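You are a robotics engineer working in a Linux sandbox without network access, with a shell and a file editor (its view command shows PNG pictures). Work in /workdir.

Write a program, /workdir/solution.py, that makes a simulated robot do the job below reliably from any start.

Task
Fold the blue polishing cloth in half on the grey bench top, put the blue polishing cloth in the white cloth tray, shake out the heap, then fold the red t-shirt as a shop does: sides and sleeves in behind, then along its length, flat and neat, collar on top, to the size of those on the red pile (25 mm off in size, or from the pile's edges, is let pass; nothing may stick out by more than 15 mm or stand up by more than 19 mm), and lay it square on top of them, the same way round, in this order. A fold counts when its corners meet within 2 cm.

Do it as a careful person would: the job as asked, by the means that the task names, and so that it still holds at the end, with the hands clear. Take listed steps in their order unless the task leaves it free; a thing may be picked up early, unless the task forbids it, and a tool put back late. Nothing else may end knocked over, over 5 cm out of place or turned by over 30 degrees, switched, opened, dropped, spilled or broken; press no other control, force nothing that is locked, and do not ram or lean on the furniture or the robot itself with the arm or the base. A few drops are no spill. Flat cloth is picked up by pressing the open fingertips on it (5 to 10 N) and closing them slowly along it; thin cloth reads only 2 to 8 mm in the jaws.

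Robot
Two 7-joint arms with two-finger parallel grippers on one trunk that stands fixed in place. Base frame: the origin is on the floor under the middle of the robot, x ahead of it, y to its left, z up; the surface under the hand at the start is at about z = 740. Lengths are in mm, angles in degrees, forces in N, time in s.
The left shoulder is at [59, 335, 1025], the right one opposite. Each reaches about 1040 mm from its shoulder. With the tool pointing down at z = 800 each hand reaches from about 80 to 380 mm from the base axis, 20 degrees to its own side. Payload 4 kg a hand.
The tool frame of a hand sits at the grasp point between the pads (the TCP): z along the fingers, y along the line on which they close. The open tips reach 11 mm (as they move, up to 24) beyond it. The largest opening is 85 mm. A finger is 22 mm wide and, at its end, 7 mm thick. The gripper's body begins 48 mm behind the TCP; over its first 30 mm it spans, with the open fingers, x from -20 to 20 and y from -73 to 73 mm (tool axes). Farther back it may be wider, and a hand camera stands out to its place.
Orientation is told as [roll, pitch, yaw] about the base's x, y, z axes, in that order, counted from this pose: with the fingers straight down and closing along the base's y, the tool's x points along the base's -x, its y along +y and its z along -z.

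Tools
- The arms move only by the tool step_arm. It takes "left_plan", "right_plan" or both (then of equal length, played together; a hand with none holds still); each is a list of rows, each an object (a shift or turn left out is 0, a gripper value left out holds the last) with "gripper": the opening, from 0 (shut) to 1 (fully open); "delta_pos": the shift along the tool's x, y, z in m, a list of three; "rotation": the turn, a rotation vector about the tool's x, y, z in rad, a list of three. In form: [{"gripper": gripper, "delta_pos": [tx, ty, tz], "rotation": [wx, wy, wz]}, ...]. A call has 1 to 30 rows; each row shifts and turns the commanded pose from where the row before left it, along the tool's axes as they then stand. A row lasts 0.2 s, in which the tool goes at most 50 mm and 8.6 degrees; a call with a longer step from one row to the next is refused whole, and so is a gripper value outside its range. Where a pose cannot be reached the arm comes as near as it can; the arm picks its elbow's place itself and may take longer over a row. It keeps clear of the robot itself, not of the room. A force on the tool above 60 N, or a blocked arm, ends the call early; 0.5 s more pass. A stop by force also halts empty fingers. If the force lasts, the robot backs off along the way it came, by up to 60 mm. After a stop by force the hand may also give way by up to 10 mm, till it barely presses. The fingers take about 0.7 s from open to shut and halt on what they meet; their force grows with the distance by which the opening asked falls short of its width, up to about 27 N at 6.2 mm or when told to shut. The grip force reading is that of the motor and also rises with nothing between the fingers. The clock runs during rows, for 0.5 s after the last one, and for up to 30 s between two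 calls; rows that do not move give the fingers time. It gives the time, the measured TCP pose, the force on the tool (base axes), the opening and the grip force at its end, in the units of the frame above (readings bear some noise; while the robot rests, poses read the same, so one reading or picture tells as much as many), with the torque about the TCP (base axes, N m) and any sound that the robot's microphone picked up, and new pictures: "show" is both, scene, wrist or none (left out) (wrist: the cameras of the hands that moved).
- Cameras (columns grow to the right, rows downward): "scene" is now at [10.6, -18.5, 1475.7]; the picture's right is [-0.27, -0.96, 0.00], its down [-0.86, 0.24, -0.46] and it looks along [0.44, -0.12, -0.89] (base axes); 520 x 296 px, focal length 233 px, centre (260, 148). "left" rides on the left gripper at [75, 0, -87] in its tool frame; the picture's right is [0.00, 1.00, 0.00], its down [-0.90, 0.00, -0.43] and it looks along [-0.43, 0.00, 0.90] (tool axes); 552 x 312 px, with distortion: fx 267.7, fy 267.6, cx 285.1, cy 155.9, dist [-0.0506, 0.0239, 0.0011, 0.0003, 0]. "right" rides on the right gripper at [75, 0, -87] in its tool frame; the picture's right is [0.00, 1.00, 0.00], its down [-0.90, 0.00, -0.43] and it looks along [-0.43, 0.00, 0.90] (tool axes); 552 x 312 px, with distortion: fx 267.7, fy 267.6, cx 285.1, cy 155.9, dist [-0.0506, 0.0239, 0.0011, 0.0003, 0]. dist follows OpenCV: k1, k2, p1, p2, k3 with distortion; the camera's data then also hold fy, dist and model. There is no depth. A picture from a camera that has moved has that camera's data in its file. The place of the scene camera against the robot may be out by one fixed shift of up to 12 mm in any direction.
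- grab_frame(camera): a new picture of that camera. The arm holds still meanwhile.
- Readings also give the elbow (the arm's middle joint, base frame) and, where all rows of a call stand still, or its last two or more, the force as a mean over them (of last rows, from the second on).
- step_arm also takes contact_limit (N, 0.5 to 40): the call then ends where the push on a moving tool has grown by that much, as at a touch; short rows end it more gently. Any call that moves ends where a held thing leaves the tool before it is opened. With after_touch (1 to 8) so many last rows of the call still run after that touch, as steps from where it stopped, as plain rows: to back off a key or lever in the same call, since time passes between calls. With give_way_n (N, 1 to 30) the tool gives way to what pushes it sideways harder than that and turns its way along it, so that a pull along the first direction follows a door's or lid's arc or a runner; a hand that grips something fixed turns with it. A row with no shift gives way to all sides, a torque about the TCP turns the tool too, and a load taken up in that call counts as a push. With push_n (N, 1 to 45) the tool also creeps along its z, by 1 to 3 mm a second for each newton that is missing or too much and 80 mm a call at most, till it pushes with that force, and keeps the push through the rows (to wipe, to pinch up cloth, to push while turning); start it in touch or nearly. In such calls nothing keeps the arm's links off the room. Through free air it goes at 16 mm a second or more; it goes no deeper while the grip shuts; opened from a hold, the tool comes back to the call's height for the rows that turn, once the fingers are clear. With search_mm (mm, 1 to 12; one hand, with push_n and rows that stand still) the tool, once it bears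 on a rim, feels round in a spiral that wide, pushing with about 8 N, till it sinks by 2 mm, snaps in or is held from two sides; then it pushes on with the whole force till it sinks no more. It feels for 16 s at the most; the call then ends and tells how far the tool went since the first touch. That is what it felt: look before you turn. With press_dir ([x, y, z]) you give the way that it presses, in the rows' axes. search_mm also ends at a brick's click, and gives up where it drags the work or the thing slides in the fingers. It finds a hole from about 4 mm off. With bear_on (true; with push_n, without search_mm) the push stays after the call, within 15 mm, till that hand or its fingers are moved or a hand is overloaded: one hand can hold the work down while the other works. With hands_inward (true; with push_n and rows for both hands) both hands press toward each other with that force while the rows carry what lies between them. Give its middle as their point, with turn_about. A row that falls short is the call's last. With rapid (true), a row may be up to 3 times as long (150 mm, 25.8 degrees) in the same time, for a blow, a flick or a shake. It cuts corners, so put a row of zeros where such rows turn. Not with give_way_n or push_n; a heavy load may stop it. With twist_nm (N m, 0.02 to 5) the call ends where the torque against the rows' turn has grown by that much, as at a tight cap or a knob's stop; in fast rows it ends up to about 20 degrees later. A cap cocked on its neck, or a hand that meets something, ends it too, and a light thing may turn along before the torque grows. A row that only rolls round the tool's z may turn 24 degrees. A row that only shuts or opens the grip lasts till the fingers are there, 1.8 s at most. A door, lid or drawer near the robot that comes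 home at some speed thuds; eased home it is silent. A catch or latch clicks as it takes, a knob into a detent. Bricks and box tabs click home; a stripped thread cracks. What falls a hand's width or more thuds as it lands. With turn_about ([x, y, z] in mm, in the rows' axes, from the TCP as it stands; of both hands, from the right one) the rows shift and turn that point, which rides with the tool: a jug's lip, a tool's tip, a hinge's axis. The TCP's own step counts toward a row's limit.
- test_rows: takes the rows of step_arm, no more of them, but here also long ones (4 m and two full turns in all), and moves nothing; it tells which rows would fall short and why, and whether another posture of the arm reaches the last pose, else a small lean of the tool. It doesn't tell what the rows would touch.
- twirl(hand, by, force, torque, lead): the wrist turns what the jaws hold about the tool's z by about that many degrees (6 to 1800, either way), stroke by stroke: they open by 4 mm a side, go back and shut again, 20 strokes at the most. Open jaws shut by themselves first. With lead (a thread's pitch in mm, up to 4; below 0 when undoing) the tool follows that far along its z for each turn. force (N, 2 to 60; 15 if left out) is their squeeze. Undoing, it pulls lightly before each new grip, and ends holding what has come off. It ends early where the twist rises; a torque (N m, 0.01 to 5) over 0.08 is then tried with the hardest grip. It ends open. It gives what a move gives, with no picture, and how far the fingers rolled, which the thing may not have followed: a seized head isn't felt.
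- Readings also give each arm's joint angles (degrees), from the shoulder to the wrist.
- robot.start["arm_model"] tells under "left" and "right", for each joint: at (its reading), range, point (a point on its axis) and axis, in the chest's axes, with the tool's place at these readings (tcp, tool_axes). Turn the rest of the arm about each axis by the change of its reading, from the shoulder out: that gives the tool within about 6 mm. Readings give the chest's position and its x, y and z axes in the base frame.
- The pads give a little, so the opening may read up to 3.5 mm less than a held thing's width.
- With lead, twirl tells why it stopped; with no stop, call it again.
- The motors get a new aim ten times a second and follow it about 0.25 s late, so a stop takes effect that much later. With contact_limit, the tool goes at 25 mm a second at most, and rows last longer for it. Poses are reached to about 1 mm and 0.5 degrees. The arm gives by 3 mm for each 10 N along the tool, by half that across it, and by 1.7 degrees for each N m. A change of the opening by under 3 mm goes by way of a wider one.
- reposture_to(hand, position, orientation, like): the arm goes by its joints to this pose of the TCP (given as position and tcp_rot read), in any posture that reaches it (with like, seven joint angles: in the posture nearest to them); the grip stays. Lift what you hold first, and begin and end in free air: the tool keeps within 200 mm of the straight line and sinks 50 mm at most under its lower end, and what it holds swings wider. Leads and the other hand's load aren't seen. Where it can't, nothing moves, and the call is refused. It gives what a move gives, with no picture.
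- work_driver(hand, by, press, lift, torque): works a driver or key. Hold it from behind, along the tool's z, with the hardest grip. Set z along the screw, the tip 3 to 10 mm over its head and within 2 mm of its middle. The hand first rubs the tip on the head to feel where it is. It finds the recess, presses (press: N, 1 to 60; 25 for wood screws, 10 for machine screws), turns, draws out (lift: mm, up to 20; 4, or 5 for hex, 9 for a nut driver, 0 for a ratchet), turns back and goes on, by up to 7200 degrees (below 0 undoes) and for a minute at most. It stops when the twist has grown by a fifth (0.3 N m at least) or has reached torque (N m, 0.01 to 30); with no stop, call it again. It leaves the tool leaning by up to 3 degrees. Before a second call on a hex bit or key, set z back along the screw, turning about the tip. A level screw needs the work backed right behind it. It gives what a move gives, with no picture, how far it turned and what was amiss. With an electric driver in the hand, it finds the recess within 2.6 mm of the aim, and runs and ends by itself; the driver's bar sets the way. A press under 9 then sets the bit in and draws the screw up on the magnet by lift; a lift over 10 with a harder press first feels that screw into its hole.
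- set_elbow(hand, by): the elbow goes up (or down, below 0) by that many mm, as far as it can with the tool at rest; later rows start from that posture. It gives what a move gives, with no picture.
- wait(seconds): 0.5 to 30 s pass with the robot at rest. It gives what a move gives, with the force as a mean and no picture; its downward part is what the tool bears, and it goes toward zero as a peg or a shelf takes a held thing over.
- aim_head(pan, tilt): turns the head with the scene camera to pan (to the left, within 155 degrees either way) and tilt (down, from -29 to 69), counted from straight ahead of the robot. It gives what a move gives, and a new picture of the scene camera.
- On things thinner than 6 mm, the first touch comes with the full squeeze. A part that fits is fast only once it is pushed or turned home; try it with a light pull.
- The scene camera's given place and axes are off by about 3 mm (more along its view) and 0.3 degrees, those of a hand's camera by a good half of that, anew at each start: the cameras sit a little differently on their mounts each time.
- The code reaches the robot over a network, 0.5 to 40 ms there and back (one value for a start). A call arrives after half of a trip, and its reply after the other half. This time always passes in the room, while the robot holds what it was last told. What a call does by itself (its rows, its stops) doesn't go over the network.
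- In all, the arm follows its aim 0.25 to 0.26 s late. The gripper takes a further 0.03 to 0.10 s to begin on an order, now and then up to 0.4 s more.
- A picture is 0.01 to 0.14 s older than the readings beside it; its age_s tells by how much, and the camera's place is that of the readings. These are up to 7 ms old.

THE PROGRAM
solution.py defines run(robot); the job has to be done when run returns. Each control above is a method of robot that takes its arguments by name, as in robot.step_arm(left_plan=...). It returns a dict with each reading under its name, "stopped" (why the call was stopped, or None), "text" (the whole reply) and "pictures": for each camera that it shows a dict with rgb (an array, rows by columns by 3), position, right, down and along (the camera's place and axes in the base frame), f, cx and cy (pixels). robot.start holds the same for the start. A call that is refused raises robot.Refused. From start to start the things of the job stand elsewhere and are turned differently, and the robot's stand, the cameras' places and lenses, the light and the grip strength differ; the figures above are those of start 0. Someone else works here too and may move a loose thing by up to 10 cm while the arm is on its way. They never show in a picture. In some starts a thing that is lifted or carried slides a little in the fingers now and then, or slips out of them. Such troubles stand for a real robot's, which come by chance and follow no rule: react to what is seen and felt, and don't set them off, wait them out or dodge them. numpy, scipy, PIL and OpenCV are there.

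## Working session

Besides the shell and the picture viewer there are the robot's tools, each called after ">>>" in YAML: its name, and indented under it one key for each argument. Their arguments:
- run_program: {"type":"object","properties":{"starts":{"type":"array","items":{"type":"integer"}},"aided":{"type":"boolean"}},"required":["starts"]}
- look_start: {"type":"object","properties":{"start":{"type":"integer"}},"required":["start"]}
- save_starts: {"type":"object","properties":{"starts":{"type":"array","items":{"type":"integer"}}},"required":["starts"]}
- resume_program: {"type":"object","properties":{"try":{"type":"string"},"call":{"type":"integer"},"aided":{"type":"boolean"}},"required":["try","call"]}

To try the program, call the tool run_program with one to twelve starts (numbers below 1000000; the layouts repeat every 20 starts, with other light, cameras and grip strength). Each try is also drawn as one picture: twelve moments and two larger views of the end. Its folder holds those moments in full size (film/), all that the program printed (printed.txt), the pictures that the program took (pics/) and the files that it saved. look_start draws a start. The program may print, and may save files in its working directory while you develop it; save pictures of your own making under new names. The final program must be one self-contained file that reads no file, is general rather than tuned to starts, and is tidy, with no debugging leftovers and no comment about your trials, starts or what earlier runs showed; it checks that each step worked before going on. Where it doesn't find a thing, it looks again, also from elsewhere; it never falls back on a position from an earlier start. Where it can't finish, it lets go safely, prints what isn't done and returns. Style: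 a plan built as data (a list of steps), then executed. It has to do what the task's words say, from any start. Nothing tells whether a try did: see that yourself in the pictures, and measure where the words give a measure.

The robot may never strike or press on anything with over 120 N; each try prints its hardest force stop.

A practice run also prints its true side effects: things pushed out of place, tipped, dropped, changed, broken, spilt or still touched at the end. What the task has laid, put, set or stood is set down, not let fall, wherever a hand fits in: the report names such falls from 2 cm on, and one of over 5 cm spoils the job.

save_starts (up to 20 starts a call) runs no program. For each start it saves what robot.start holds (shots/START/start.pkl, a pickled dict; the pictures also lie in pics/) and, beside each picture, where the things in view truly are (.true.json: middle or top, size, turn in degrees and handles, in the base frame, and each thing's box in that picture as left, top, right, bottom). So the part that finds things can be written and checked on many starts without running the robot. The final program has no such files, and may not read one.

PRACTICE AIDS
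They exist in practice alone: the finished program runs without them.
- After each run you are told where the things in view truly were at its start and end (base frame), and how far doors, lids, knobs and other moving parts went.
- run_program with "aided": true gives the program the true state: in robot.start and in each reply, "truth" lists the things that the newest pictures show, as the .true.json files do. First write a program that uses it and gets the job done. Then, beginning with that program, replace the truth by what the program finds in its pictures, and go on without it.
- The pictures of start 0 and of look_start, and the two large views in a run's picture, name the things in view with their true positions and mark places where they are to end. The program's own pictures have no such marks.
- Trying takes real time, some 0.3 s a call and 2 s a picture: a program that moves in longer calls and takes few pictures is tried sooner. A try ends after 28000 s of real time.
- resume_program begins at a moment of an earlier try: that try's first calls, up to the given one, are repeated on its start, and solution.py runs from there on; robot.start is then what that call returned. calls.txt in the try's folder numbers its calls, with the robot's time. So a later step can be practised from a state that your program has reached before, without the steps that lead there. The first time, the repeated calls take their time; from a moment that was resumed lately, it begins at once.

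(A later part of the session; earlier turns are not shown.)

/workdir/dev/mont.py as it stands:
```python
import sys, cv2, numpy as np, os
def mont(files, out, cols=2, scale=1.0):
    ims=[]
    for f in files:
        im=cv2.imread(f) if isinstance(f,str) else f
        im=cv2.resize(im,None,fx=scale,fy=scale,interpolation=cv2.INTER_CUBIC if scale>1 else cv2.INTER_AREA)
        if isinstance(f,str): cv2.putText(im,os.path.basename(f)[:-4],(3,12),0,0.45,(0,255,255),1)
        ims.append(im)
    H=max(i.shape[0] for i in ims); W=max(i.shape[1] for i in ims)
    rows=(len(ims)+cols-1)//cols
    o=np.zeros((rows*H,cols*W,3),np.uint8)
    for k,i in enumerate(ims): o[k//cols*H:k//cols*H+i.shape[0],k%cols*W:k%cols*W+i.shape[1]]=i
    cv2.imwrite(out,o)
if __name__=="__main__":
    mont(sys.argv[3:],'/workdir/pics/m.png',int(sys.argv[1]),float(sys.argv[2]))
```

```bash
cd /workdir; cat src/c_vision.py src/d_skills.py
```

```text
# ---------------------------------------------------------------- seeing

CELL = 2.0
GRID = np.stack(np.meshgrid(np.arange(BENCH_NEAR - 60, BENCH_FAR + 40, CELL),
                            np.arange(BENCH_RIGHT, BENCH_LEFT + 40, CELL), [0.0], indexing="ij"), -1)[:, :, 0]
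ON_BENCH = (GRID[..., 0] > BENCH_NEAR) & (GRID[..., 0] < BENCH_FAR) & (GRID[..., 1] < BENCH_LEFT)


def disc(radius):
    size = 2 * int(radius / CELL) + 1
    return cv2.getStructuringElement(cv2.MORPH_ELLIPSE, (size, size))


def opened(mask, radius):
    return cv2.morphologyEx(mask.astype(np.uint8), cv2.MORPH_OPEN, disc(radius)) > 0


def closed(mask, radius):
    return cv2.morphologyEx(mask.astype(np.uint8), cv2.MORPH_CLOSE, disc(radius)) > 0


def sample(field, points):
    """The values of a map of the bench at these points."""
    index = (np.asarray(points)[..., :2] - GRID[0, 0, :2]) / CELL
    return ndimage.map_coordinates(field, np.moveaxis(index, -1, 0), output=float, order=1, mode="nearest")


def reddish(colour):
    r, g, b = np.moveaxis(colour, -1, 0)
    return (r - g - np.maximum(0, g - b)) / (r + g + 0.1) > 0.15


def bluish(colour):
    r, _, b = np.moveaxis(colour, -1, 0)
    return (b - r) / (b + r + 0.1) > 0.17


class Picture:
    """A camera picture with its colours told against the bench's grey and the robot masked out."""

    def __init__(self, data, arms, camera, shift=(0, 0, 0)):
        self.axes = np.array([data["right"], data["down"], data["along"]], float)
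        self.position = vec(*data["position"]) + vec(*shift) @ self.axes
        self.focal = vec(data["f"], data.get("fy") or data["f"])
        self.centre = vec(data["cx"], data["cy"])
        self.dist = np.zeros(5) if data.get("dist") is None else vec(*data["dist"])
        self.trust = 1.0 if camera in HANDS else 0.1
        rgb = np.asarray(data["rgb"], np.float32)
        self.clear = self.unhidden(rgb.shape[:2], arms, camera)
        pixels = self.project(GRID[::5, ::5] + BENCH_Z * UP)
        colours = self.warp(rgb, pixels)[(self.warp(self.clear, pixels) > 0) & ON_BENCH[::5, ::5]]
        r, g, b = colours.T
        greys = colours[(g > 50) & (r > 0.87 * g) & (r < 1.5 * g) & (b > 0.65 * g)]
        self.colour = rgb / (np.median(greys, 0) if len(greys) > 10 else np.float32([128, 128, 118]))

    def project(self, points):
        local = (points - self.position) @ self.axes.T
        x, y = np.moveaxis(local[..., :2] / np.maximum(local[..., 2:], 1.0), -1, 0)
        k1, k2, p1, p2, k3 = self.dist
        r2 = np.minimum(x * x + y * y, 3.0)
        k = 1 + r2 * (k1 + r2 * (k2 + r2 * k3)) + 2 * p1 * np.clip(y, -2, 2) + 2 * p2 * np.clip(x, -2, 2)
        pixels = np.stack([x * k + p2 * r2, y * k + p1 * r2], -1) * self.focal + self.centre
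        return np.clip(pixels, -9999, 9999).astype(np.float32)

    @staticmethod
    def warp(image, pixels):
        return cv2.remap(image, pixels, None, cv2.INTER_LINEAR)

    def unhidden(self, size, arms, camera):
        """Per pixel 0 where the robot may be in the way, rising to 1 away from it and from the border."""
        free = np.pad(np.ones((size[0] - 2, size[1] - 2), np.uint8), 1)
        for h in HANDS:
            half = min(WIDE, arms.opening(h)) / 2
            for side in (1, -1):
                finger = [(x * across_x, side * y, z) for across_x in (1, -1) for x, y, z in (
                    (13, half - 3, tip_reach(2 * half) + 2), (13, half + 10, tip_reach(2 * half) + 2),
                    (15, half - 3, -30), (20, half + 34, -32), (24, 76, -75), (24, half - 3, -75))]
                points = arms.position(h) + np.array(finger) @ arms.axes(h).T
                if ((points - self.position) @ self.axes[2]).min() > 5:
                    hull = cv2.convexHull(self.project(points).astype(np.int32))
                    cv2.fillConvexPoly(free, hull, 0)
                    cv2.polylines(free, [hull], True, 0, 2 if h == camera else 8)
            for p, radius in zip(arms.chain[h].spheres(arms.joints(h)), Chain.RADII[:10 if h == camera else None]):
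                depth = (p - self.position) @ self.axes[2]
                if depth > max(radius, 0.4 * norm(p - self.position)):
                    reach = self.focal[0] * (radius + 22) * norm(p - self.position) / depth ** 2
                    cv2.circle(free, self.project(p).astype(int).tolist(), int(reach), 0, -1)
        return np.minimum(cv2.distanceTransform(free, cv2.DIST_L2, 3) / 8, 1) ** 2


class TopView:
    """Pictures joined into one map of the level at height z; the sharpest view of a place counts most."""

    def __init__(self, pictures, z):
        self.z = z
        points = GRID + z * UP
        total, weight = np.full(GRID.shape, 1e-14), np.full(GRID.shape[:2], 1e-14)
        for picture in pictures:
            pixels = picture.project(points)
            sharpness = picture.focal[0] * (picture.position[2] - z) / ((points - picture.position) ** 2).sum(-1)
            w = picture.trust * picture.warp(picture.clear, pixels) * sharpness ** 6
            total += w[..., None] * picture.warp(picture.colour, pixels)
            weight += w
        self.seen = weight > 1e-12
        self.colour = total / weight[..., None]
        self.red, self.blue, self.light = reddish(self.colour), bluish(self.colour), self.colour.min(-1)

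    def patches(self, mask, least_area):
        """The connected parts of a mask, largest first."""
        labels, _ = ndimage.label(opened(mask, 2))
        sizes = np.bincount(labels.ravel())[1:] * CELL ** 2
        return [Patch(labels == i + 1, self.z) for i in np.argsort(-sizes) if sizes[i] >= least_area]


class Patch:
    """A connected region of a top view, with its holes filled."""

    def __init__(self, mask, z):
        self.solid = mask
        self.mask = ndimage.binary_fill_holes(mask)
        self.cells = GRID[self.mask] + z * UP
        self.centre = self.cells.mean(0)
        self.area = len(self.cells) * CELL ** 2
        contour = max(cv2.findContours(self.mask.astype(np.uint8), cv2.RETR_EXTERNAL, cv2.CHAIN_APPROX_NONE)[0], key=len)
        self.edge = GRID[contour[:, 0, 1], contour[:, 0, 0]] + z * UP

    def corners(self, tolerance):
        """The corners of the convex hull, in order round it."""
        hull = cv2.approxPolyDP(cv2.convexHull(self.edge[:, :2].astype(np.float32)), tolerance, True)
        return [at(p, self.centre[2]) for p in hull[:, 0]]

    def farthest_from(self, p):
        return self.edge[np.argmax(np.linalg.norm((self.edge - p)[:, :2], axis=1))]

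    def farthest_along(self, way):
        return self.edge[np.argmax(self.edge @ way)]

    def inside(self, tip, depth):
        """The point that far in from a tip of the outline."""
        near = self.cells[np.linalg.norm(self.cells - tip, axis=1) < 50]
        return tip + depth * flat(near.mean(0) - tip)

    def crossing(self, p, way):
        """Where a line from the inner point p along way leaves the patch."""
        points = at(p) + np.arange(900)[:, None] * way
        steps = np.argmax(sample(self.mask, points) < 0.5)
        if steps == 0:
            raise Failed("the cloth does not lie as it should")
        return points[steps]

    def box(self, way=AHEAD):
        """The rectangle along which most of the outline runs, its length taken on the axis nearest to way."""
        centre, _, angle = cv2.minAreaRect(self.edge[:, :2].astype(np.float32))
        way = toward(heading(way) + wrap(angle - heading(way), 90))
        first = Box(at(centre, self.centre[2]), way, np.ptp(self.edge @ way), np.ptp(self.edge @ across(way)))
        fit = optimize.least_squares(lambda v: first.changed(*v).outside(self.edge), np.zeros(5),
                                     loss="soft_l1", f_scale=2.0)
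        return first.changed(*fit.x).changed(0, 0, 0, CELL, CELL)


class Box:
    """A level rectangle: its length runs along way, its width across it."""

    def __init__(self, centre, way, length, width):
        self.centre, self.way, self.length, self.width = centre, way, length, width

    def changed(self, x, y, angle, longer, wider):
        return Box(self.centre + vec(x, y, 0), toward(heading(self.way) + angle), self.length + longer, self.width + wider)

    def point(self, along, left):
        return self.centre + along * self.way + left * across(self.way)

    def local(self, points):
        return (points - self.centre) @ np.c_[self.way, across(self.way)]

    def extents(self, points):
        """The least and the greatest of the points' places along and across the rectangle."""
        return np.array([self.local(points).min(0), self.local(points).max(0)])

    def outside(self, points):
        """How far points lie beyond the rectangle; below 0 inside it."""
        return (np.abs(self.local(points)) - vec(self.length, self.width) / 2).max(-1)


# The upper outline of the t-shirt: mm from its middle line, and mm below the collar's corners.
YOKE = np.array([[0, 23], [25, 21], [48, 13], [68, 0], [86, 12], [140, 31], [210, 58], [360, 150]], float)


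def yoke_drop(side):
    return np.interp(np.abs(side), *YOKE.T)


def find_neck(patch, angles, reach=150.0):
    """Where the outline is most like a neck between two shoulders: its mean error in mm, and a frame
    with its centre between the collar's corners and its way pointing out of the neck."""
    depth = CELL * (ndimage.distance_transform_edt(patch.mask) - ndimage.distance_transform_edt(~patch.mask))
    side = np.r_[np.arange(-reach, reach + 1, 10), np.arange(-75, 76, 10)]
    drop = yoke_drop(side)

    def errors(x, y, angle):
        c, s = np.cos(np.radians(angle)), np.sin(np.radians(angle))
        return sample(depth, np.stack([x - drop * c - side * s, y - drop * s + side * c], -1))

    fits = []
    for angle in angles:
        centres = patch.edge[::2] + YOKE[0, 1] * toward(angle)
        error = np.abs(errors(centres[:, :1], centres[:, 1:2], angle)).mean(1)
        error[sample(depth, centres - 90 * toward(angle)) < 30] = np.inf
        fits.append((error.min(), *centres[error.argmin(), :2], angle))
    fits = [optimize.least_squares(lambda v: errors(*v), fit[1:], loss="soft_l1", f_scale=2.0) for fit in sorted(fits)[:4]]
    best = min(fits, key=lambda fit: fit.cost)
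    return np.abs(best.fun).mean(), Box(at(best.x), toward(best.x[2]), 0.0, 0.0)


# ---------------------------------------------------------------- handling

CAMERA_PLACE = vec(75, 0, -87)
CAMERA_AIM = 15.0
Grip = namedtuple("Grip", "p R opening slide", defaults=(0.0,))


class Hands(Arms):
    """Looking, and taking up, laying and letting go of cloth."""

    def __init__(self, robot):
        super().__init__(robot)
        self.camera_shift = {camera: np.zeros(3) for camera in HANDS + ("scene",)}

    def snap(self, *cameras):
        return [Picture(self.call("grab_frame", camera=c)["pictures"][c], self, c, self.camera_shift[c])
                for c in cameras]

    def view_pose(self, h, p, distance, azimuth=None, slant=0.0):
        """The pose that has p in the middle of what the hand's camera sees past the fingers."""
        point = CAMERA_PLACE + distance * (turn(LEFT, -CAMERA_AIM) @ UP)
        R = self.reaching(h, p, azimuth, CAMERA_AIM + slant, point)
        return p - R @ point, R, WIDE

    def look(self, **poses):
        self.begin([leg(**poses)], self.HALVES[:1])
        return self.snap(*poses)

    def gripping(self, h, p, closing, tilt=0.0):
        """Tool axes at p whose fingers close along a given level line."""
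        out = heading(p - self.chain[h].shoulder)
        return self.reaching(h, p, out + wrap(heading(closing) + 90 - out, 180), tilt)

    def edge_grip(self, h, edge, inward, depth, opening, roll):
        """One finger stays depth inside an edge of the cloth while the other sweeps the edge up to it."""
        R = self.giving(h, edge, aim(heading(inward) + 90), inward, roll)
        sweep = opening / 2 * np.cos(np.radians(roll)) * inward
        return Grip(edge + depth * inward - sweep, R, opening, sweep)

    def leaning(self, h, points):
        """The tilt that keeps a hand's wrist from under the other arm when they work at these points."""
        line = np.linspace(self.chain[OTHER[h]].shoulder, points[OTHER[h]], 20)
        return float(np.interp(np.linalg.norm((line - points[h])[:, :2], axis=1).min(), (80, 300), (48, 0)))

    def holding(self, h, p, tilt, azimuth=None, yaw=None):
        """The pose with shut fingertips at p, leaning along azimuth and turned as if it had leant along yaw."""
        azimuth = heading(p - self.chain[h].shoulder) if azimuth is None else azimuth
        return tips_at(p, self.reaching(h, p, azimuth, tilt) @ turn(UP, 0 if yaw is None else azimuth - yaw))

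    def stretched(self, centre, offset, tilt, speed=48.0):
        return leg(speed, **{h: self.holding(h, centre + SIDE[h] * offset, tilt) for h in HANDS})

    def lifting(self, patch, tips, inset, top, tilt):
        """Grips at two tips of a cloth, legs that lift them to either side of top, and how far from it they end."""
        points = {h: at(patch.inside(p, inset)) for h, p in zip(HANDS, sorted(tips, key=lambda p: -p[1]))}
        grips = {h: Grip(p, self.reaching(h, p, None, self.leaning(h, points)), 44) for h, p in points.items()}
        middle, half = (points["left"] + points["right"]) / 2, (points["left"] - points["right"]) / 2
        angle, slack = wrap(heading(half) - 90), min(norm(half), 320)
        legs = [self.stretched(mix(middle, top, s), toward(90 + angle * (1 - s)) * mix(norm(half), slack, s),
                               mix(25, tilt, s)) for s in (0.25, 0.5, 0.75, 1.0)]
        return grips, legs, slack

    def rolled(self, h, p, R, way, lean):
        """The axes R rolled till the fingers point toward way by lean, or as far as the arm can."""
        def cost(axes):
            return abs(np.degrees(np.arctan2(axes[:, 2] @ way, -axes[2, 2])) - lean) + self.awkwardness(h, p, axes)

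        return min((turn(across(way), -angle) @ R for angle in range(-30, 100, 3)), key=cost)

    def giving(self, h, p, R, way, lean):
        """The axes R rolled toward way by lean. Where that does not reach p, the roll gives before the tilt."""
        def axes(v):
            return turn(across(way), -v[0]) @ R @ turn(LEFT, v[1])

        def cost(v):
            return np.hypot(0.3 * (v[0] - lean), v[1]) + self.awkwardness(h, p, axes(v))

        first = vec(lean, 0)
        return axes(first if cost(first) == 0 else optimize.minimize(
            cost, first, method="Nelder-Mead", tol=0.3, options={"initial_simplex": first + 20 * np.eye(3, 2)}).x)

    def laying(self, grips, places, way, length, drag, spare=25.0):
        """Legs that lift cloth till it hangs and lay it, moving along way, with the grips ending at places."""
        held = {h: g.p + g.slide for h, g in grips.items()}
        yaw = turn(UP, heading(places["left"] - places["right"]) - heading(held["left"] - held["right"]))
        top = places["left"][2] + length + spare
        start = {h: p - (length + drag) * way + (length + 4) * UP for h, p in places.items()}

        def poses(points, lean, height=None):
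            return {h: tips_at(at(p, height or p[2]), self.rolled(h, p, yaw @ grips[h].R, -way, lean))
                    for h, p in points.items()}

        return [leg(30, **{h: tips_at(at(p, top), grips[h].R) for h, p in held.items()}),
                leg(30, **poses(start, 20, top)), leg(10, 3, **poses(start, 20)),
                leg(20, **poses(places, 45, places["left"][2] + 4))]

    def approach(self, grips):
        above = {h: g.p + 80 * UP - 60 * g.R[:, 2] for h, g in grips.items()}
        return [leg(**{h: tips_at(p, self.nearest(h, p, grips[h].R), WIDE) for h, p in above.items()}),
                leg(35, **{h: tips_at(g.p + 14 * UP, g.R, g.opening) for h, g in grips.items()}),
                leg(7, **{h: tips_at(g.p, g.R, g.opening) for h, g in grips.items()})]

    def press(self, hands, force):
        for _ in range(6):
            lack = {h: force - self.force(h)[2] for h in hands}
            if max(map(abs, lack.values())) < 2:
                break
            self.move(leg(**{h: self.shifted(h, -np.clip(0.6 * lack[h], -6, 4) * UP) for h in hands}))

    def stroke(self, grips, first, last):
        """Slides the fingertips along the bench, from one share of their grips' opening to another."""
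        def place(g, share, rub=0.0):
            return tips_at(rub * flat(g.R[:, 0]) - share * g.slide, g.R, share * g.opening)[0]

        shares = np.linspace(first, last, int(max(g.opening for g in grips.values()) / 5) + 1)[1:]
        rows = [leg(**{h: self.shifted(h, place(g, s, 0.55 * (-1) ** i) - place(g, first), s * g.opening)
                       for h, g in grips.items()}) for i, s in enumerate(shares)]
        self.move(*rows, rows[-1])

    def pinch(self, grips, then, unmoved=None, force=7.0):
        """Presses the open fingertips on cloth and shuts them along it. The legs in then are to follow."""
        legs = self.approach(grips)
        self.begin(legs + then)
        if unmoved and not unmoved(self.snap(*grips), [g.p for g in grips.values()]):
            raise Failed("the cloth is no longer where it was seen")
        self.move(legs[1])
        for h in grips:
            self.pose[h] = (self.position(h), *self.pose[h][1:])
        self.move(legs[2])
        self.press(grips, force)
        self.stroke(grips, 1, 0)
        self.expect_held(grips)

    def expect_held(self, hands):
        for h in hands:
            if not self.holds(h):
                raise Failed(f"the {h} hand holds nothing")

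    def carry(self, *legs, **options):
        self.move(*legs, **options)
        self.expect_held(legs[0]["poses"])

    @staticmethod
    def shaking(poses):
        """Rapid legs that flick the hands up and down from the wrist."""
        up = {}
        for h, (p, R, opening) in poses.items():
            raised = turn(across(R[:, 2]), -21) @ R
            up[h] = (p + Chain.TOOL * (raised - R)[:, 2], raised, opening)
        return [leg(75, **up), leg(75, **poses), leg(**poses)] * 2

    def release(self, ways, opening=30.0):
        """Opens the hands and draws each off the cloth along its way."""
        poses = {h: (self.tips(h), self.pose[h][1]) for h in ways}

        def away(distance, height):
            return {h: tips_at(p + distance * ways[h] + height * UP, R, opening) for h, (p, R) in poses.items()}

        clear = {h: (p + 25 * ways[h] + 160 * UP, R) for h, (p, R) in poses.items()}
        self.go(leg(rows=2, **away(0, 0.5)), leg(10, **away(22, 8)), leg(25, **away(30, 55)),
                leg(**{h: tips_at(p, self.nearest(h, p, R), opening) for h, (p, R) in clear.items()}))

    def let_go(self):
        """Sets down whatever is held and takes the hands clear."""
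        for _ in range(3):
            full = [h for h in HANDS if self.holds(h) and self.tips(h)[2] > BENCH_Z + 70]
            places = {h: np.clip(self.tips(h), (380, -250, 0), (720, 400, BENCH_Z + 60)) for h in full}
            if not full or not self.go(leg(**{h: self.holding(h, p, 10) for h, p in places.items()})):
                break
        self.go(leg(rows=3, **{h: self.shifted(h, UP, 50.0) for h in HANDS}))
        self.go(leg(**{h: self.shifted(h, max(1, BENCH_Z + 200 - self.pose[h][0][2]) * UP) for h in HANDS}))
```

```bash
cd /workdir; cat src/e_job.py src/f_cloth.py
```

```text
# ---------------------------------------------------------------- the job

TRAY_LENGTH, TRAY_WIDTH, TRAY_FLOOR_Z, TRAY_RIM_Z = 320.0, 200.0, 744.0, 765.0
PILE_Z = 784.0
WORK_Y = 75.0
TIME_ALLOWED = 3300.0


def still_there(patch, colour, tolerance=9.0):
    """A check on fresh pictures that the outline of a patch has not moved."""
    def check(pictures, points):
        view = TopView(pictures, patch.centre[2])
        near = view.seen & np.any([np.linalg.norm((GRID - p)[..., :2], axis=-1) < 110 for p in points], 0)
        return not opened(near & (getattr(view, colour) ^ patch.solid), tolerance).any()
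    return check


def fit_rim(view, floor):
    """The tray's rectangle, moved from that of its floor onto the bright line of its rim."""
    ridge = np.clip(view.light - ndimage.grey_opening(view.light, 7), 0, 0.25) * ndimage.binary_erosion(view.seen)
    ridge = ndimage.gaussian_filter(ridge, 1)
    s, a, b = np.linspace(-0.9, 0.9, 30)[:, None], TRAY_LENGTH / 2 - 1, TRAY_WIDTH / 2 - 1
    shifts = np.array(list(itertools.product(range(-24, 25, 2), range(-24, 25, 2), [0])))
    fits = []
    for angle in range(-8, 9):
        box = Box(floor.centre, turn(UP, angle) @ floor.way, TRAY_LENGTH, TRAY_WIDTH)
        rim = np.vstack([box.point(*p) for p in ((a * s, b), (a * s, -b), (a, b * s), (-a, b * s))])
        score = sample(ridge, rim + shifts[:, None]).sum(1)
        fits.append((score.max(), box.changed(*shifts[score.argmax(), :2], 0, 0, 0)))
    return max(fits, key=lambda fit: fit[0])[1]


class Bench(Hands):
    """Finds the things on the bench."""

    def __init__(self, robot):
        super().__init__(robot)
        self.pile = self.pile_extents = self.tray = self.tray_home = self.cloth = self.shirt = self.view = None

    def time_left(self):
        return TIME_ALLOWED - self.last["t"]

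    def mind_time(self):
        if self.time_left() < 0:
            raise Failed("it takes too long")

    def watching(self, h):
        return self.view_pose(h, vec(540, WORK_Y + 175 * SIDE[h], BENCH_Z), 590, -80 * SIDE[h], 22)

    def overview(self):
        return self.look(**{h: self.watching(h) for h in HANDS}) + self.snap("scene")

    def close_up(self, h, p, distance, azimuth=None):
        other = OTHER[h]
        self.begin([leg(**{h: self.view_pose(h, p, distance, azimuth), other: self.watching(other)})], self.HALVES[:1])
        return self.snap(h)

    def search(self, what, finder, pictures=None):
        """What finder makes of the pictures; if nothing, it looks again from other places."""
        looks = [self.overview,
                 lambda: self.close_up("right", vec(600, -520, BENCH_Z), 620, 0) + self.snap("left", "scene"),
                 lambda: self.close_up("left", vec(620, 200, BENCH_Z), 620, 0) + self.snap("right", "scene")]
        for look in ([lambda: pictures] if pictures else []) + looks:
            found = finder(look())
            if found is not None:
                return found
        raise Failed(f"the {what} is not to be seen")

    def see_pile(self, z):
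        """The outline of the top of the pile, taken to be at that height, and the cells of its print."""
        def finder(pictures):
            view = TopView(pictures, z)
            found = [(p, GRID[p.mask & (view.light > 1.1)]) for p in view.patches(closed(view.red, 8), 45000)
                     if (norm(p.centre - self.pile.centre) < 160 if self.pile else p.area < 130000)]
            return max(found, key=lambda f: len(f[1]), default=None)

        centre = self.pile.centre if self.pile else self.search("pile", finder)[0].centre
        for _ in range(2):
            patch, printed = self.search("pile", finder, self.close_up("right", centre + 15 * AHEAD, 560, 0))
            if norm((patch.centre - centre)[:2]) < 35:
                break
            centre = patch.centre
        return patch, printed

    def find_pile(self):
        patch, printed = self.see_pile(PILE_Z)
        self.pile = patch.box(flat(patch.centre - printed.mean(0)) if len(printed) else AHEAD)
        self.pile_extents = self.pile.extents(patch.edge)

    def find_tray(self, pictures=None):
        def finder(pictures):
            view = TopView(pictures, TRAY_FLOOR_Z)
            found = []
            for level, load in itertools.product(np.arange(1.1, 1.6, 0.07), (False, view.blue)):
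                for patch in view.patches(closed((view.light > level) | load, 6) & ON_BENCH, 9000)[:3]:
                    hull = np.zeros(patch.mask.shape, np.uint8)
                    cv2.fillConvexPoly(hull, cv2.convexHull(cv2.findNonZero(patch.mask.astype(np.uint8))), 1)
                    whole = Patch(hull > 0, TRAY_FLOOR_Z)
                    box = whole.box(LEFT)
                    if box.length < box.width:
                        box = Box(box.centre, across(box.way), box.width, box.length)
                    found.append((abs(box.length - TRAY_LENGTH + 16) + abs(box.width - TRAY_WIDTH + 16)
                                  + 4 * np.abs(box.outside(whole.edge)).mean(), box))
            error, box = min(found, key=lambda f: f[0], default=(np.inf, None))
            return fit_rim(TopView(pictures, TRAY_RIM_Z), box) if error < 65 else None

        self.tray = self.search("tray", finder, pictures)
        return self.tray

    def find_cloth(self, pictures=None, z=BENCH_Z + 2):
        def finder(pictures):
            view = TopView(pictures, z)
            return next(iter(view.patches(view.blue & ON_BENCH, 6000)), None)

        return self.search("blue cloth", finder, pictures)

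    def find_shirt(self, pictures=None, z=BENCH_Z + 4):
        def finder(pictures):
            self.view = TopView(pictures, z)
            shadow = self.pile.changed(20, -40, 0, 90, 130)
            return next(iter(self.view.patches(self.view.red & (shadow.outside(GRID) > 0), 12000)), None)

        return self.search("red t-shirt", finder, pictures)

    def find_things(self):
        self.call("aim_head", pan=-5, tilt=50)
        self.find_pile()
        pictures = self.overview()
        self.find_tray(pictures)
        self.cloth = self.find_cloth(pictures)


CLOTH_SIZE = 250.0
FOLD_PLACE = vec(725, 170, BENCH_Z)
OPEN_PLACE = vec(745, 150, BENCH_Z)
TRAY_ROUTE = [Box(vec(x, y, TRAY_FLOOR_Z), LEFT, TRAY_LENGTH, TRAY_WIDTH)
              for x, y in ((490, 220), (760, 200), (820, 100), (875, -100), (875, -570))]


def middle_line(cloth):
    """The left and right ends of the cloth's middle line if the near or the far half lies open, else None."""
    way, found = cloth.box().way, []
    for end in (1, -1):
        corners = np.array([at(cloth.farthest_along(end * way + side * across(way))) for side in (1, -1)])
        inward = end * across(unit(corners[0] - corners[1]))
        half = Box(corners.mean(0) + 100 * inward, inward, 200, norm(corners[0] - corners[1]))
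        rim = cloth.edge[half.local(cloth.edge)[:, 0] < 35]
        if -22 < half.width - CLOTH_SIZE < 12 and np.abs(half.outside(rim)).max() < 17:
            found.append(corners + CLOTH_SIZE / 2 * inward)
    return np.mean(found, 0) if found and cloth.area > 0.7 * CLOTH_SIZE ** 2 else None


def lies_halved(cloth):
    """Whether the outline is that of the cloth folded along the robot's y, corner on corner."""
    box = cloth.box()
    edge = box.local(cloth.edge)
    return (abs(box.length - CLOTH_SIZE / 2) < 11 and abs(box.width - CLOTH_SIZE) < 12
            and np.ptp(edge[edge[:, 0] > 25, 1]) < CLOTH_SIZE + 10 and np.abs(box.outside(cloth.edge)).max() < 12)


class ClothJob(Bench):
    """The polishing cloth and its tray."""

    def __init__(self, robot):
        super().__init__(robot)
        self.scoop_depths = itertools.cycle((17.5, 20, 16, 22))

    def true_up_camera(self):
        """Looks at the cloth with the left camera turned either way round: half the difference is its error."""
        seen, p = [], at((min(self.cloth.centre[0], 600), self.cloth.centre[1]))
        for azimuth in (-90, 90):
            pictures = self.close_up("left", p, 460, azimuth)
            seen.append(self.find_cloth(pictures))
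        shift = pictures[0].axes @ (seen[0].centre - seen[1].centre) / 2
        log("RESULT camera", *shift[:2], *((seen[0].centre + seen[1].centre)[:2] / 2), seen[0].area / seen[1].area * 100)
        if norm(shift) < 7 and abs(seen[0].area / seen[1].area - 1) < 0.02:
            self.camera_shift["left"] += shift

    def inspect_cloth(self, p):
        self.cloth = self.find_cloth(self.close_up("left", p, 450, 0))
        if norm((self.cloth.centre - p)[:2]) > 35:
            self.cloth = self.find_cloth(self.close_up("left", self.cloth.centre, 480, 0))
        return self.cloth

    def halve(self, cloth, ends):
        """Lifts the cloth by its middle line, so that the halves hang together, and lays it down like that."""
        line, half = unit(ends[0] - ends[1]), norm(ends[0] - ends[1]) / 2 - 20
        points = {h: ends.mean(0) + SIDE[h] * half * line - 0.7 * across(line) for h in HANDS}
        grips = {h: Grip(p, self.reaching(h, p, heading(line)), 33) for h, p in points.items()}
        places = {h: FOLD_PLACE + 12 * AHEAD + SIDE[h] * half * LEFT for h in HANDS}
        legs = self.laying(grips, places, -AHEAD, CLOTH_SIZE / 2 - 18, 25)
        self.pinch(grips, legs, still_there(cloth, "blue"), 8)
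        self.carry(*legs)
        self.release({h: -0.5 * AHEAD for h in HANDS}, 24)

    def lay_by_edge(self, cloth, tips):
        """Hangs the cloth from the ends of an edge and lays it down again. Returns where they end."""
        grips, legs, half = self.lifting(cloth, tips, 26, OPEN_PLACE + 290 * UP, 50)
        way = np.sign((cloth.centre - tips[0]) @ across(grips["left"].p - grips["right"].p)) * AHEAD
        legs += [self.stretched(OPEN_PLACE + along * way + height * UP, half * LEFT, tilt, 25)
                 for along, height, tilt in ((-145, 285, 50), (-145, 240, 50), (110, 7, 30))]
        self.pinch(grips, legs)
        self.carry(*legs)
        ends = [self.tips(h) for h in HANDS]
        self.release({h: 0.6 * SIDE[h] * LEFT + 0.6 * way for h in HANDS}, 44)
        return ends

    def lay_by_tip(self, cloth, tip):
        """Hangs the cloth from a tip, shakes it and lays it down again. Returns where that tip ends."""
        p, end = at(cloth.inside(tip, 18)), OPEN_PLACE + vec(40, -150, 8)
        R = self.gripping("left", p, p - tip)
        legs = [leg(left=tips_at(p + 200 * UP, R)), leg(left=self.holding("left", end + vec(0, 400, 400), 55))]
        shake, lay = self.shaking(legs[-1]["poses"]), leg(30, left=self.holding("left", end, 30))
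        self.pinch({"left": Grip(p, R, 44)}, legs + shake + [lay])
        self.carry(*legs)
        self.carry(*shake, rapid=True)
        self.carry(lay)
        self.release({"left": -LEFT}, 44)
        return [end]

    def open_cloth(self, cloth, ends, gained):
        """Hangs a rumpled cloth from what is most like a true edge, or from a tip if that has not helped."""
        tips = cloth.corners(9)
        ways = [flat(b - a) for a, b in zip(tips[-1:] + tips, tips)]
        flaws = vec(*(40 * abs(a @ b) + 500 * (abs(self.tray.outside(cloth.inside(p, 18))) < 32)
                      for p, a, b in zip(tips, ways, ways[1:] + ways)))
        stale = vec(*(any(norm(p - end) < 70 for end in ends) for p in tips))
        costs = flaws + stale * (40 if len(ends) == 2 else -20)
        cost, i = min((costs[i] + costs[i - 1] + 1.5 * abs(norm(tips[i] - tips[i - 1]) - CLOTH_SIZE), i)
                      for i in range(len(tips)))
        if cost < 110 and (len(ends) == 1 or gained or cloth.area > 0.68 * CLOTH_SIZE ** 2):
            return self.lay_by_edge(cloth, (tips[i], tips[i - 1]))
        out = np.linalg.norm(tips - cloth.centre, axis=1)
        return self.lay_by_tip(cloth, tips[np.argmax(out - flaws / 2 - 100 * stale)])

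    def fold_cloth(self):
        """Folds the cloth; if it is rumpled or out of reach, it is first hung and laid open."""
        cloth = before = self.inspect_cloth(self.cloth.centre)
        ends = []
        for _ in range(16):
            self.mind_time()
            if lies_halved(cloth):
                return
            line = middle_line(cloth)
            log("RESULT cloth", line is not None, cloth.area / 625)
            if line is not None and 560 < line[:, 0].max() < 800:
                self.halve(cloth, line)
                ends = []
            else:
                ends = self.open_cloth(cloth, ends, cloth.area > before.area + 3000)
            before, cloth = cloth, self.inspect_cloth(OPEN_PLACE + 10 * AHEAD if ends else FOLD_PLACE + 60 * AHEAD)
        raise Failed("the blue cloth does not come to lie folded")

    def stowed(self):
        return self.tray.outside(self.cloth.edge).max() < -5 and lies_halved(self.cloth)

    def check_stowed(self):
        pictures = self.close_up("left", self.tray.centre, 420, 0)
        self.find_tray(pictures)
        self.cloth = self.find_cloth(pictures, TRAY_FLOOR_Z + 3)
        log("RESULT stowed", lies_halved(self.cloth), self.tray.outside(self.cloth.edge).max())
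        if not self.stowed():
            raise Failed("the blue cloth does not lie folded in the tray")

    def stow_cloth(self):
        """Scoops up the cloth's fold and draws the cloth over the rim into the tray."""
        tray, cloth = self.tray, self.inspect_cloth(self.cloth.centre)
        if self.stowed():
            return
        box = cloth.box()
        half, depth = box.width / 2 - 28, next(self.scoop_depths)
        grips = {h: self.edge_grip(h, cloth.crossing(box.point(0, SIDE[h] * half), -box.way), box.way, depth, 44, 33)
                 for h in HANDS}
        inward = -across(tray.way)

        def both(back, height, speed):
            tips = {h: tray.point(SIDE[h] * half, box.length / 2 - 8 - back) + height * UP for h in HANDS}
            return leg(speed, **{h: tips_at(p, self.giving(h, p, aim(heading(tray.way)), inward, 30)) for h, p in tips.items()})

        legs = [leg(15, **{h: tips_at(g.p + g.slide + 45 * UP - 35 * box.way, g.R) for h, g in grips.items()}),
                both(150, 60, 30), both(45, 45, 25), both(0, 5, 15)]
        self.pinch(grips, legs, still_there(cloth, "blue"), 4)
        log("RESULT edge", self.opening("left"), self.opening("right"))
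        self.carry(*legs)
        self.release({h: -0.5 * inward for h in HANDS}, 16)

    def tray_is_at(self, place):
        seen = self.tray
        for _ in range(2):
            before, seen = seen, self.find_tray(self.close_up("right", seen.centre, 400))
            if norm(seen.centre - before.centre) < 40:
                break
        return norm(seen.centre - place.centre) < 22 and abs(wrap(heading(seen.way) - heading(place.way))) < 8

    def slide_tray(self, route, tilt):
        """Takes the tray by the rim at its right end and slides it along what is left of the route."""
        def holding(box, opening=0.0, height=0.0):
            rim = at(box.point(3 - TRAY_LENGTH / 2, 0), TRAY_FLOOR_Z + 5 + height)
            R = aim(heading(box.way) - 90, tilt)
            return tips_at(rim, self.nearest("right", rim, R) if height > 50 else R, opening)

        for _ in range(3):
            there, tray = self.tray_is_at(route[-1]), self.tray
            if there:
                return
            legs = [leg(right=holding(tray, 32, 130), left=self.watching("left")),
                    leg(30, right=holding(tray, 32, 25)), leg(5, right=holding(tray, 32))]
            first = np.argmin([norm(box.centre - tray.centre) for box in route])
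            slide = [leg(35, right=holding(box)) for box in route[first:]]
            self.begin(legs + slide)
            self.move(legs[1])
            if self.go(legs[2], contact_limit=10.0) and not self.arrived(legs[2]["poses"], 8):
                raise Failed("the tray is no longer where it was seen")
            self.carry(leg(rows=3, right=holding(tray)))
            self.tray_home = self.tray_home or tray
            self.carry(*slide)
            self.release({"right": 0 * UP}, 26)
            self.tray = route[-1]
        raise Failed("the tray does not come to its place")

    def fetch_tray(self):
        self.slide_tray(TRAY_ROUTE[:1], 14)

    def park_tray(self):
        self.slide_tray(TRAY_ROUTE[1:], 40)

    def return_tray(self):
        if self.tray_home and self.tray.centre[0] > TRAY_ROUTE[0].centre[0] + 100:
            self.slide_tray(TRAY_ROUTE[::-1], 40)
        if self.tray_home:
            self.slide_tray([self.tray_home], 14)
```

```bash
cd /workdir; cat dev/pv.py dev/fv.sh dev/sum.sh dev/dstat.py dev/tv.py; cd dev; python pv.py 019 96 99 101 102 103 104 105 106 107
```

```text
"""packets: pv.py run starts..."""
import sys,glob,cv2,re,numpy as np
from mont import mont
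ims=[]
for n in sys.argv[2:]:
    d=f'/workdir/runs/{sys.argv[1]}_start{n}' if ':' not in n else '/workdir/runs/%s_start%s'%tuple(n.split(':'))
    sides=sorted(glob.glob(d+'/side*.jpg')); step=''; k=0; mid=''
    for l in open(d+'/log.txt'):
        if l.startswith('STEP'): step=l.split()[1]
        if l.startswith('RESULT mid'): mid=l.split()[-1]
        m=re.match(r'\s+see (v\d+_pile) (\S+) (\S+) (\d+) (\d+)',l)
        if m and step=='stack': P=m
        if m: last=m
        if l.startswith('RESULT packet'):
            c=eval(P[2]); u,v=(538-c[1])/2,(1026-c[0])/2; s=1.7
            M=cv2.getRotationMatrix2D((u,v),-float(P[3]),s); M[:,2]+=(175-u,205-v)
            im=cv2.warpAffine(cv2.imread(f'{d}/{last[1]}.jpg'),M,(350,410),flags=cv2.INTER_CUBIC)
            im=np.clip(im*1.35,0,255).astype(np.uint8)
            cv2.rectangle(im,(int(175-68.5*s),int(205-95*s)),(int(175+68.5*s),int(205+85*s)),(0,255,0),1)
            cv2.putText(im,f'{n} apart {mid} top {l.split()[-1]}',(3,14),0,0.5,(0,255,255),1)
            side=cv2.imread(sides[k]) if k<len(sides) else np.zeros((312,552,3),np.uint8); k+=1
            ims.append(np.vstack([im,np.clip(side[:190,:350]*1.35,0,255).astype(np.uint8)]))
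mont(ims,'/workdir/pics/m.png',4)
#!/bin/bash
# views before and after each spread: fv.sh run scale cols starts...
r=$1; s=$2; c=$3; shift 3; cd /workdir
a=$(for n in "$@"; do awk -v r=$r -v n=$n '/see v[0-9]*_shirt/{v=substr($2,1,4)} /STEP lay_flat/||/RESULT flat/{print r":"n":"v}' runs/${r}_start$n/log.txt; done)
cd dev; python tv.py $s $c $a
#!/bin/bash
r=$1; shift
for n in "$@"; do echo -n "== $n: "; sed -n "/STEP ${FROM:-}/,\$p" /workdir/runs/${r}_start$n/log.txt | grep -E 'RESULT|! ' | grep -v 'as much as was asked' | grep -E "${G:-.}" | sed -E 's/RESULT //; s/; the commanded pose.*//; s/ +/ /g; s/([0-9]{2,})\.[0-9]/\1/g; s/, /,/g' | cut -c1-${W:-100} | tr '\n' ';'; echo; done
import sys,re,numpy as np,glob
for d in sorted(glob.glob(f'/workdir/runs/{sys.argv[1]}_start*')):
    out=[];C=None
    for l in open(d+'/log.txt'):
        m=re.match(r'.*T shirt (\S+) neck (\S+)',l)
        if m: C=np.array(eval(m[1]),float)[:,:2]
        if l.startswith('RESULT span'):
            e=np.array([350,-270.]); D=np.linalg.norm(C-e,axis=1); i=D.argmin(); o=np.argsort(-D)
            out.append(f"{'hHSs'[i]}{D[i]:.0f}>{'hHSs'[o[0]]}{D[o[0]]:.0f},{'hHSs'[o[1]]}{D[o[1]]:.0f}={float(l.split()[-1]):.0f}")
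        if l.startswith('RESULT width'): out.append('w%.0f'%float(l.split()[-1]))
        if l.startswith('RESULT neck'): p=l.split(); out.append(f"[{p[2]} {float(p[3]):.0f} {p[-1]}]")
        if 'FAILED shake' in l: out.append('FAIL')
    print(d[-2:],' '.join(out))
"""top views with the true corners: tv.py scale cols run:start:view ..."""
import sys,re,cv2,glob,numpy as np
from mont import mont
def truth(d,v):
    last=None
    for l in open(d+'/log.txt'):
        if ' T shirt [' in l: last=l
        if 'see '+v in l: break
    if not last: return []
    m=re.match(r'.*shirt (\S+) neck (\S+)',last); return eval(m[1])+[eval(m[2])]
def px(p): return (538-p[1])/2,(1026-p[0])/2
if __name__=='__main__':
    s=float(sys.argv[1]); ims=[]
    for a in sys.argv[3:]:
        run,n,v=a.split(':'); d=glob.glob(f'/workdir/runs/{run}_start{n}')[0]
        f=sorted(glob.glob(d+'/v*_shirt.jpg'))[int(v)] if v[0]!='v' else glob.glob(f'{d}/{v}_*.jpg')[0]; v=f.split('/')[-1][:-4]
        im=cv2.resize(cv2.imread(f)[:int(__import__("os").environ.get("H",430)),:460],None,fx=s,fy=s,interpolation=cv2.INTER_CUBIC if s>1 else cv2.INTER_AREA)
        for p,t in zip(truth(d,v),'hHSsN'):
            q=tuple(int(x*s) for x in px(p)); cv2.circle(im,q,2,(0,255,0),-1); cv2.putText(im,t,(q[0]+3,q[1]),0,0.4,(0,255,0),1)
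        cv2.putText(im,n+' '+v[:4],(3,im.shape[0]-4),0,0.4,(0,255,255),1); ims.append(im[int(s*int(__import__("os").environ.get("H0",0))):])
    mont(ims,'/workdir/pics/m.png',int(sys.argv[2]))
```

View /workdir/pics/m.png

```text
read_image /workdir/pics/m.png failed: ret.returncode=1, ret.stderr=b'convert: the picture is 1400x4200 pixels; each side may be at most 4096\n'
```

```bash
cd /workdir/dev; sed -i 's|^            ims.append(np.vstack|            if str(k) in os.environ.get("K","123456789"): ims.append(np.vstack|; s|^import sys,|import os,sys,|; s|m.png.,4)|m.png'"'"',int(os.environ.get("C",4)))|' pv.py; K=2 C=5 python pv.py 019 96 99 101 102 103 104 105 106 107
```

```text
(no output)
```

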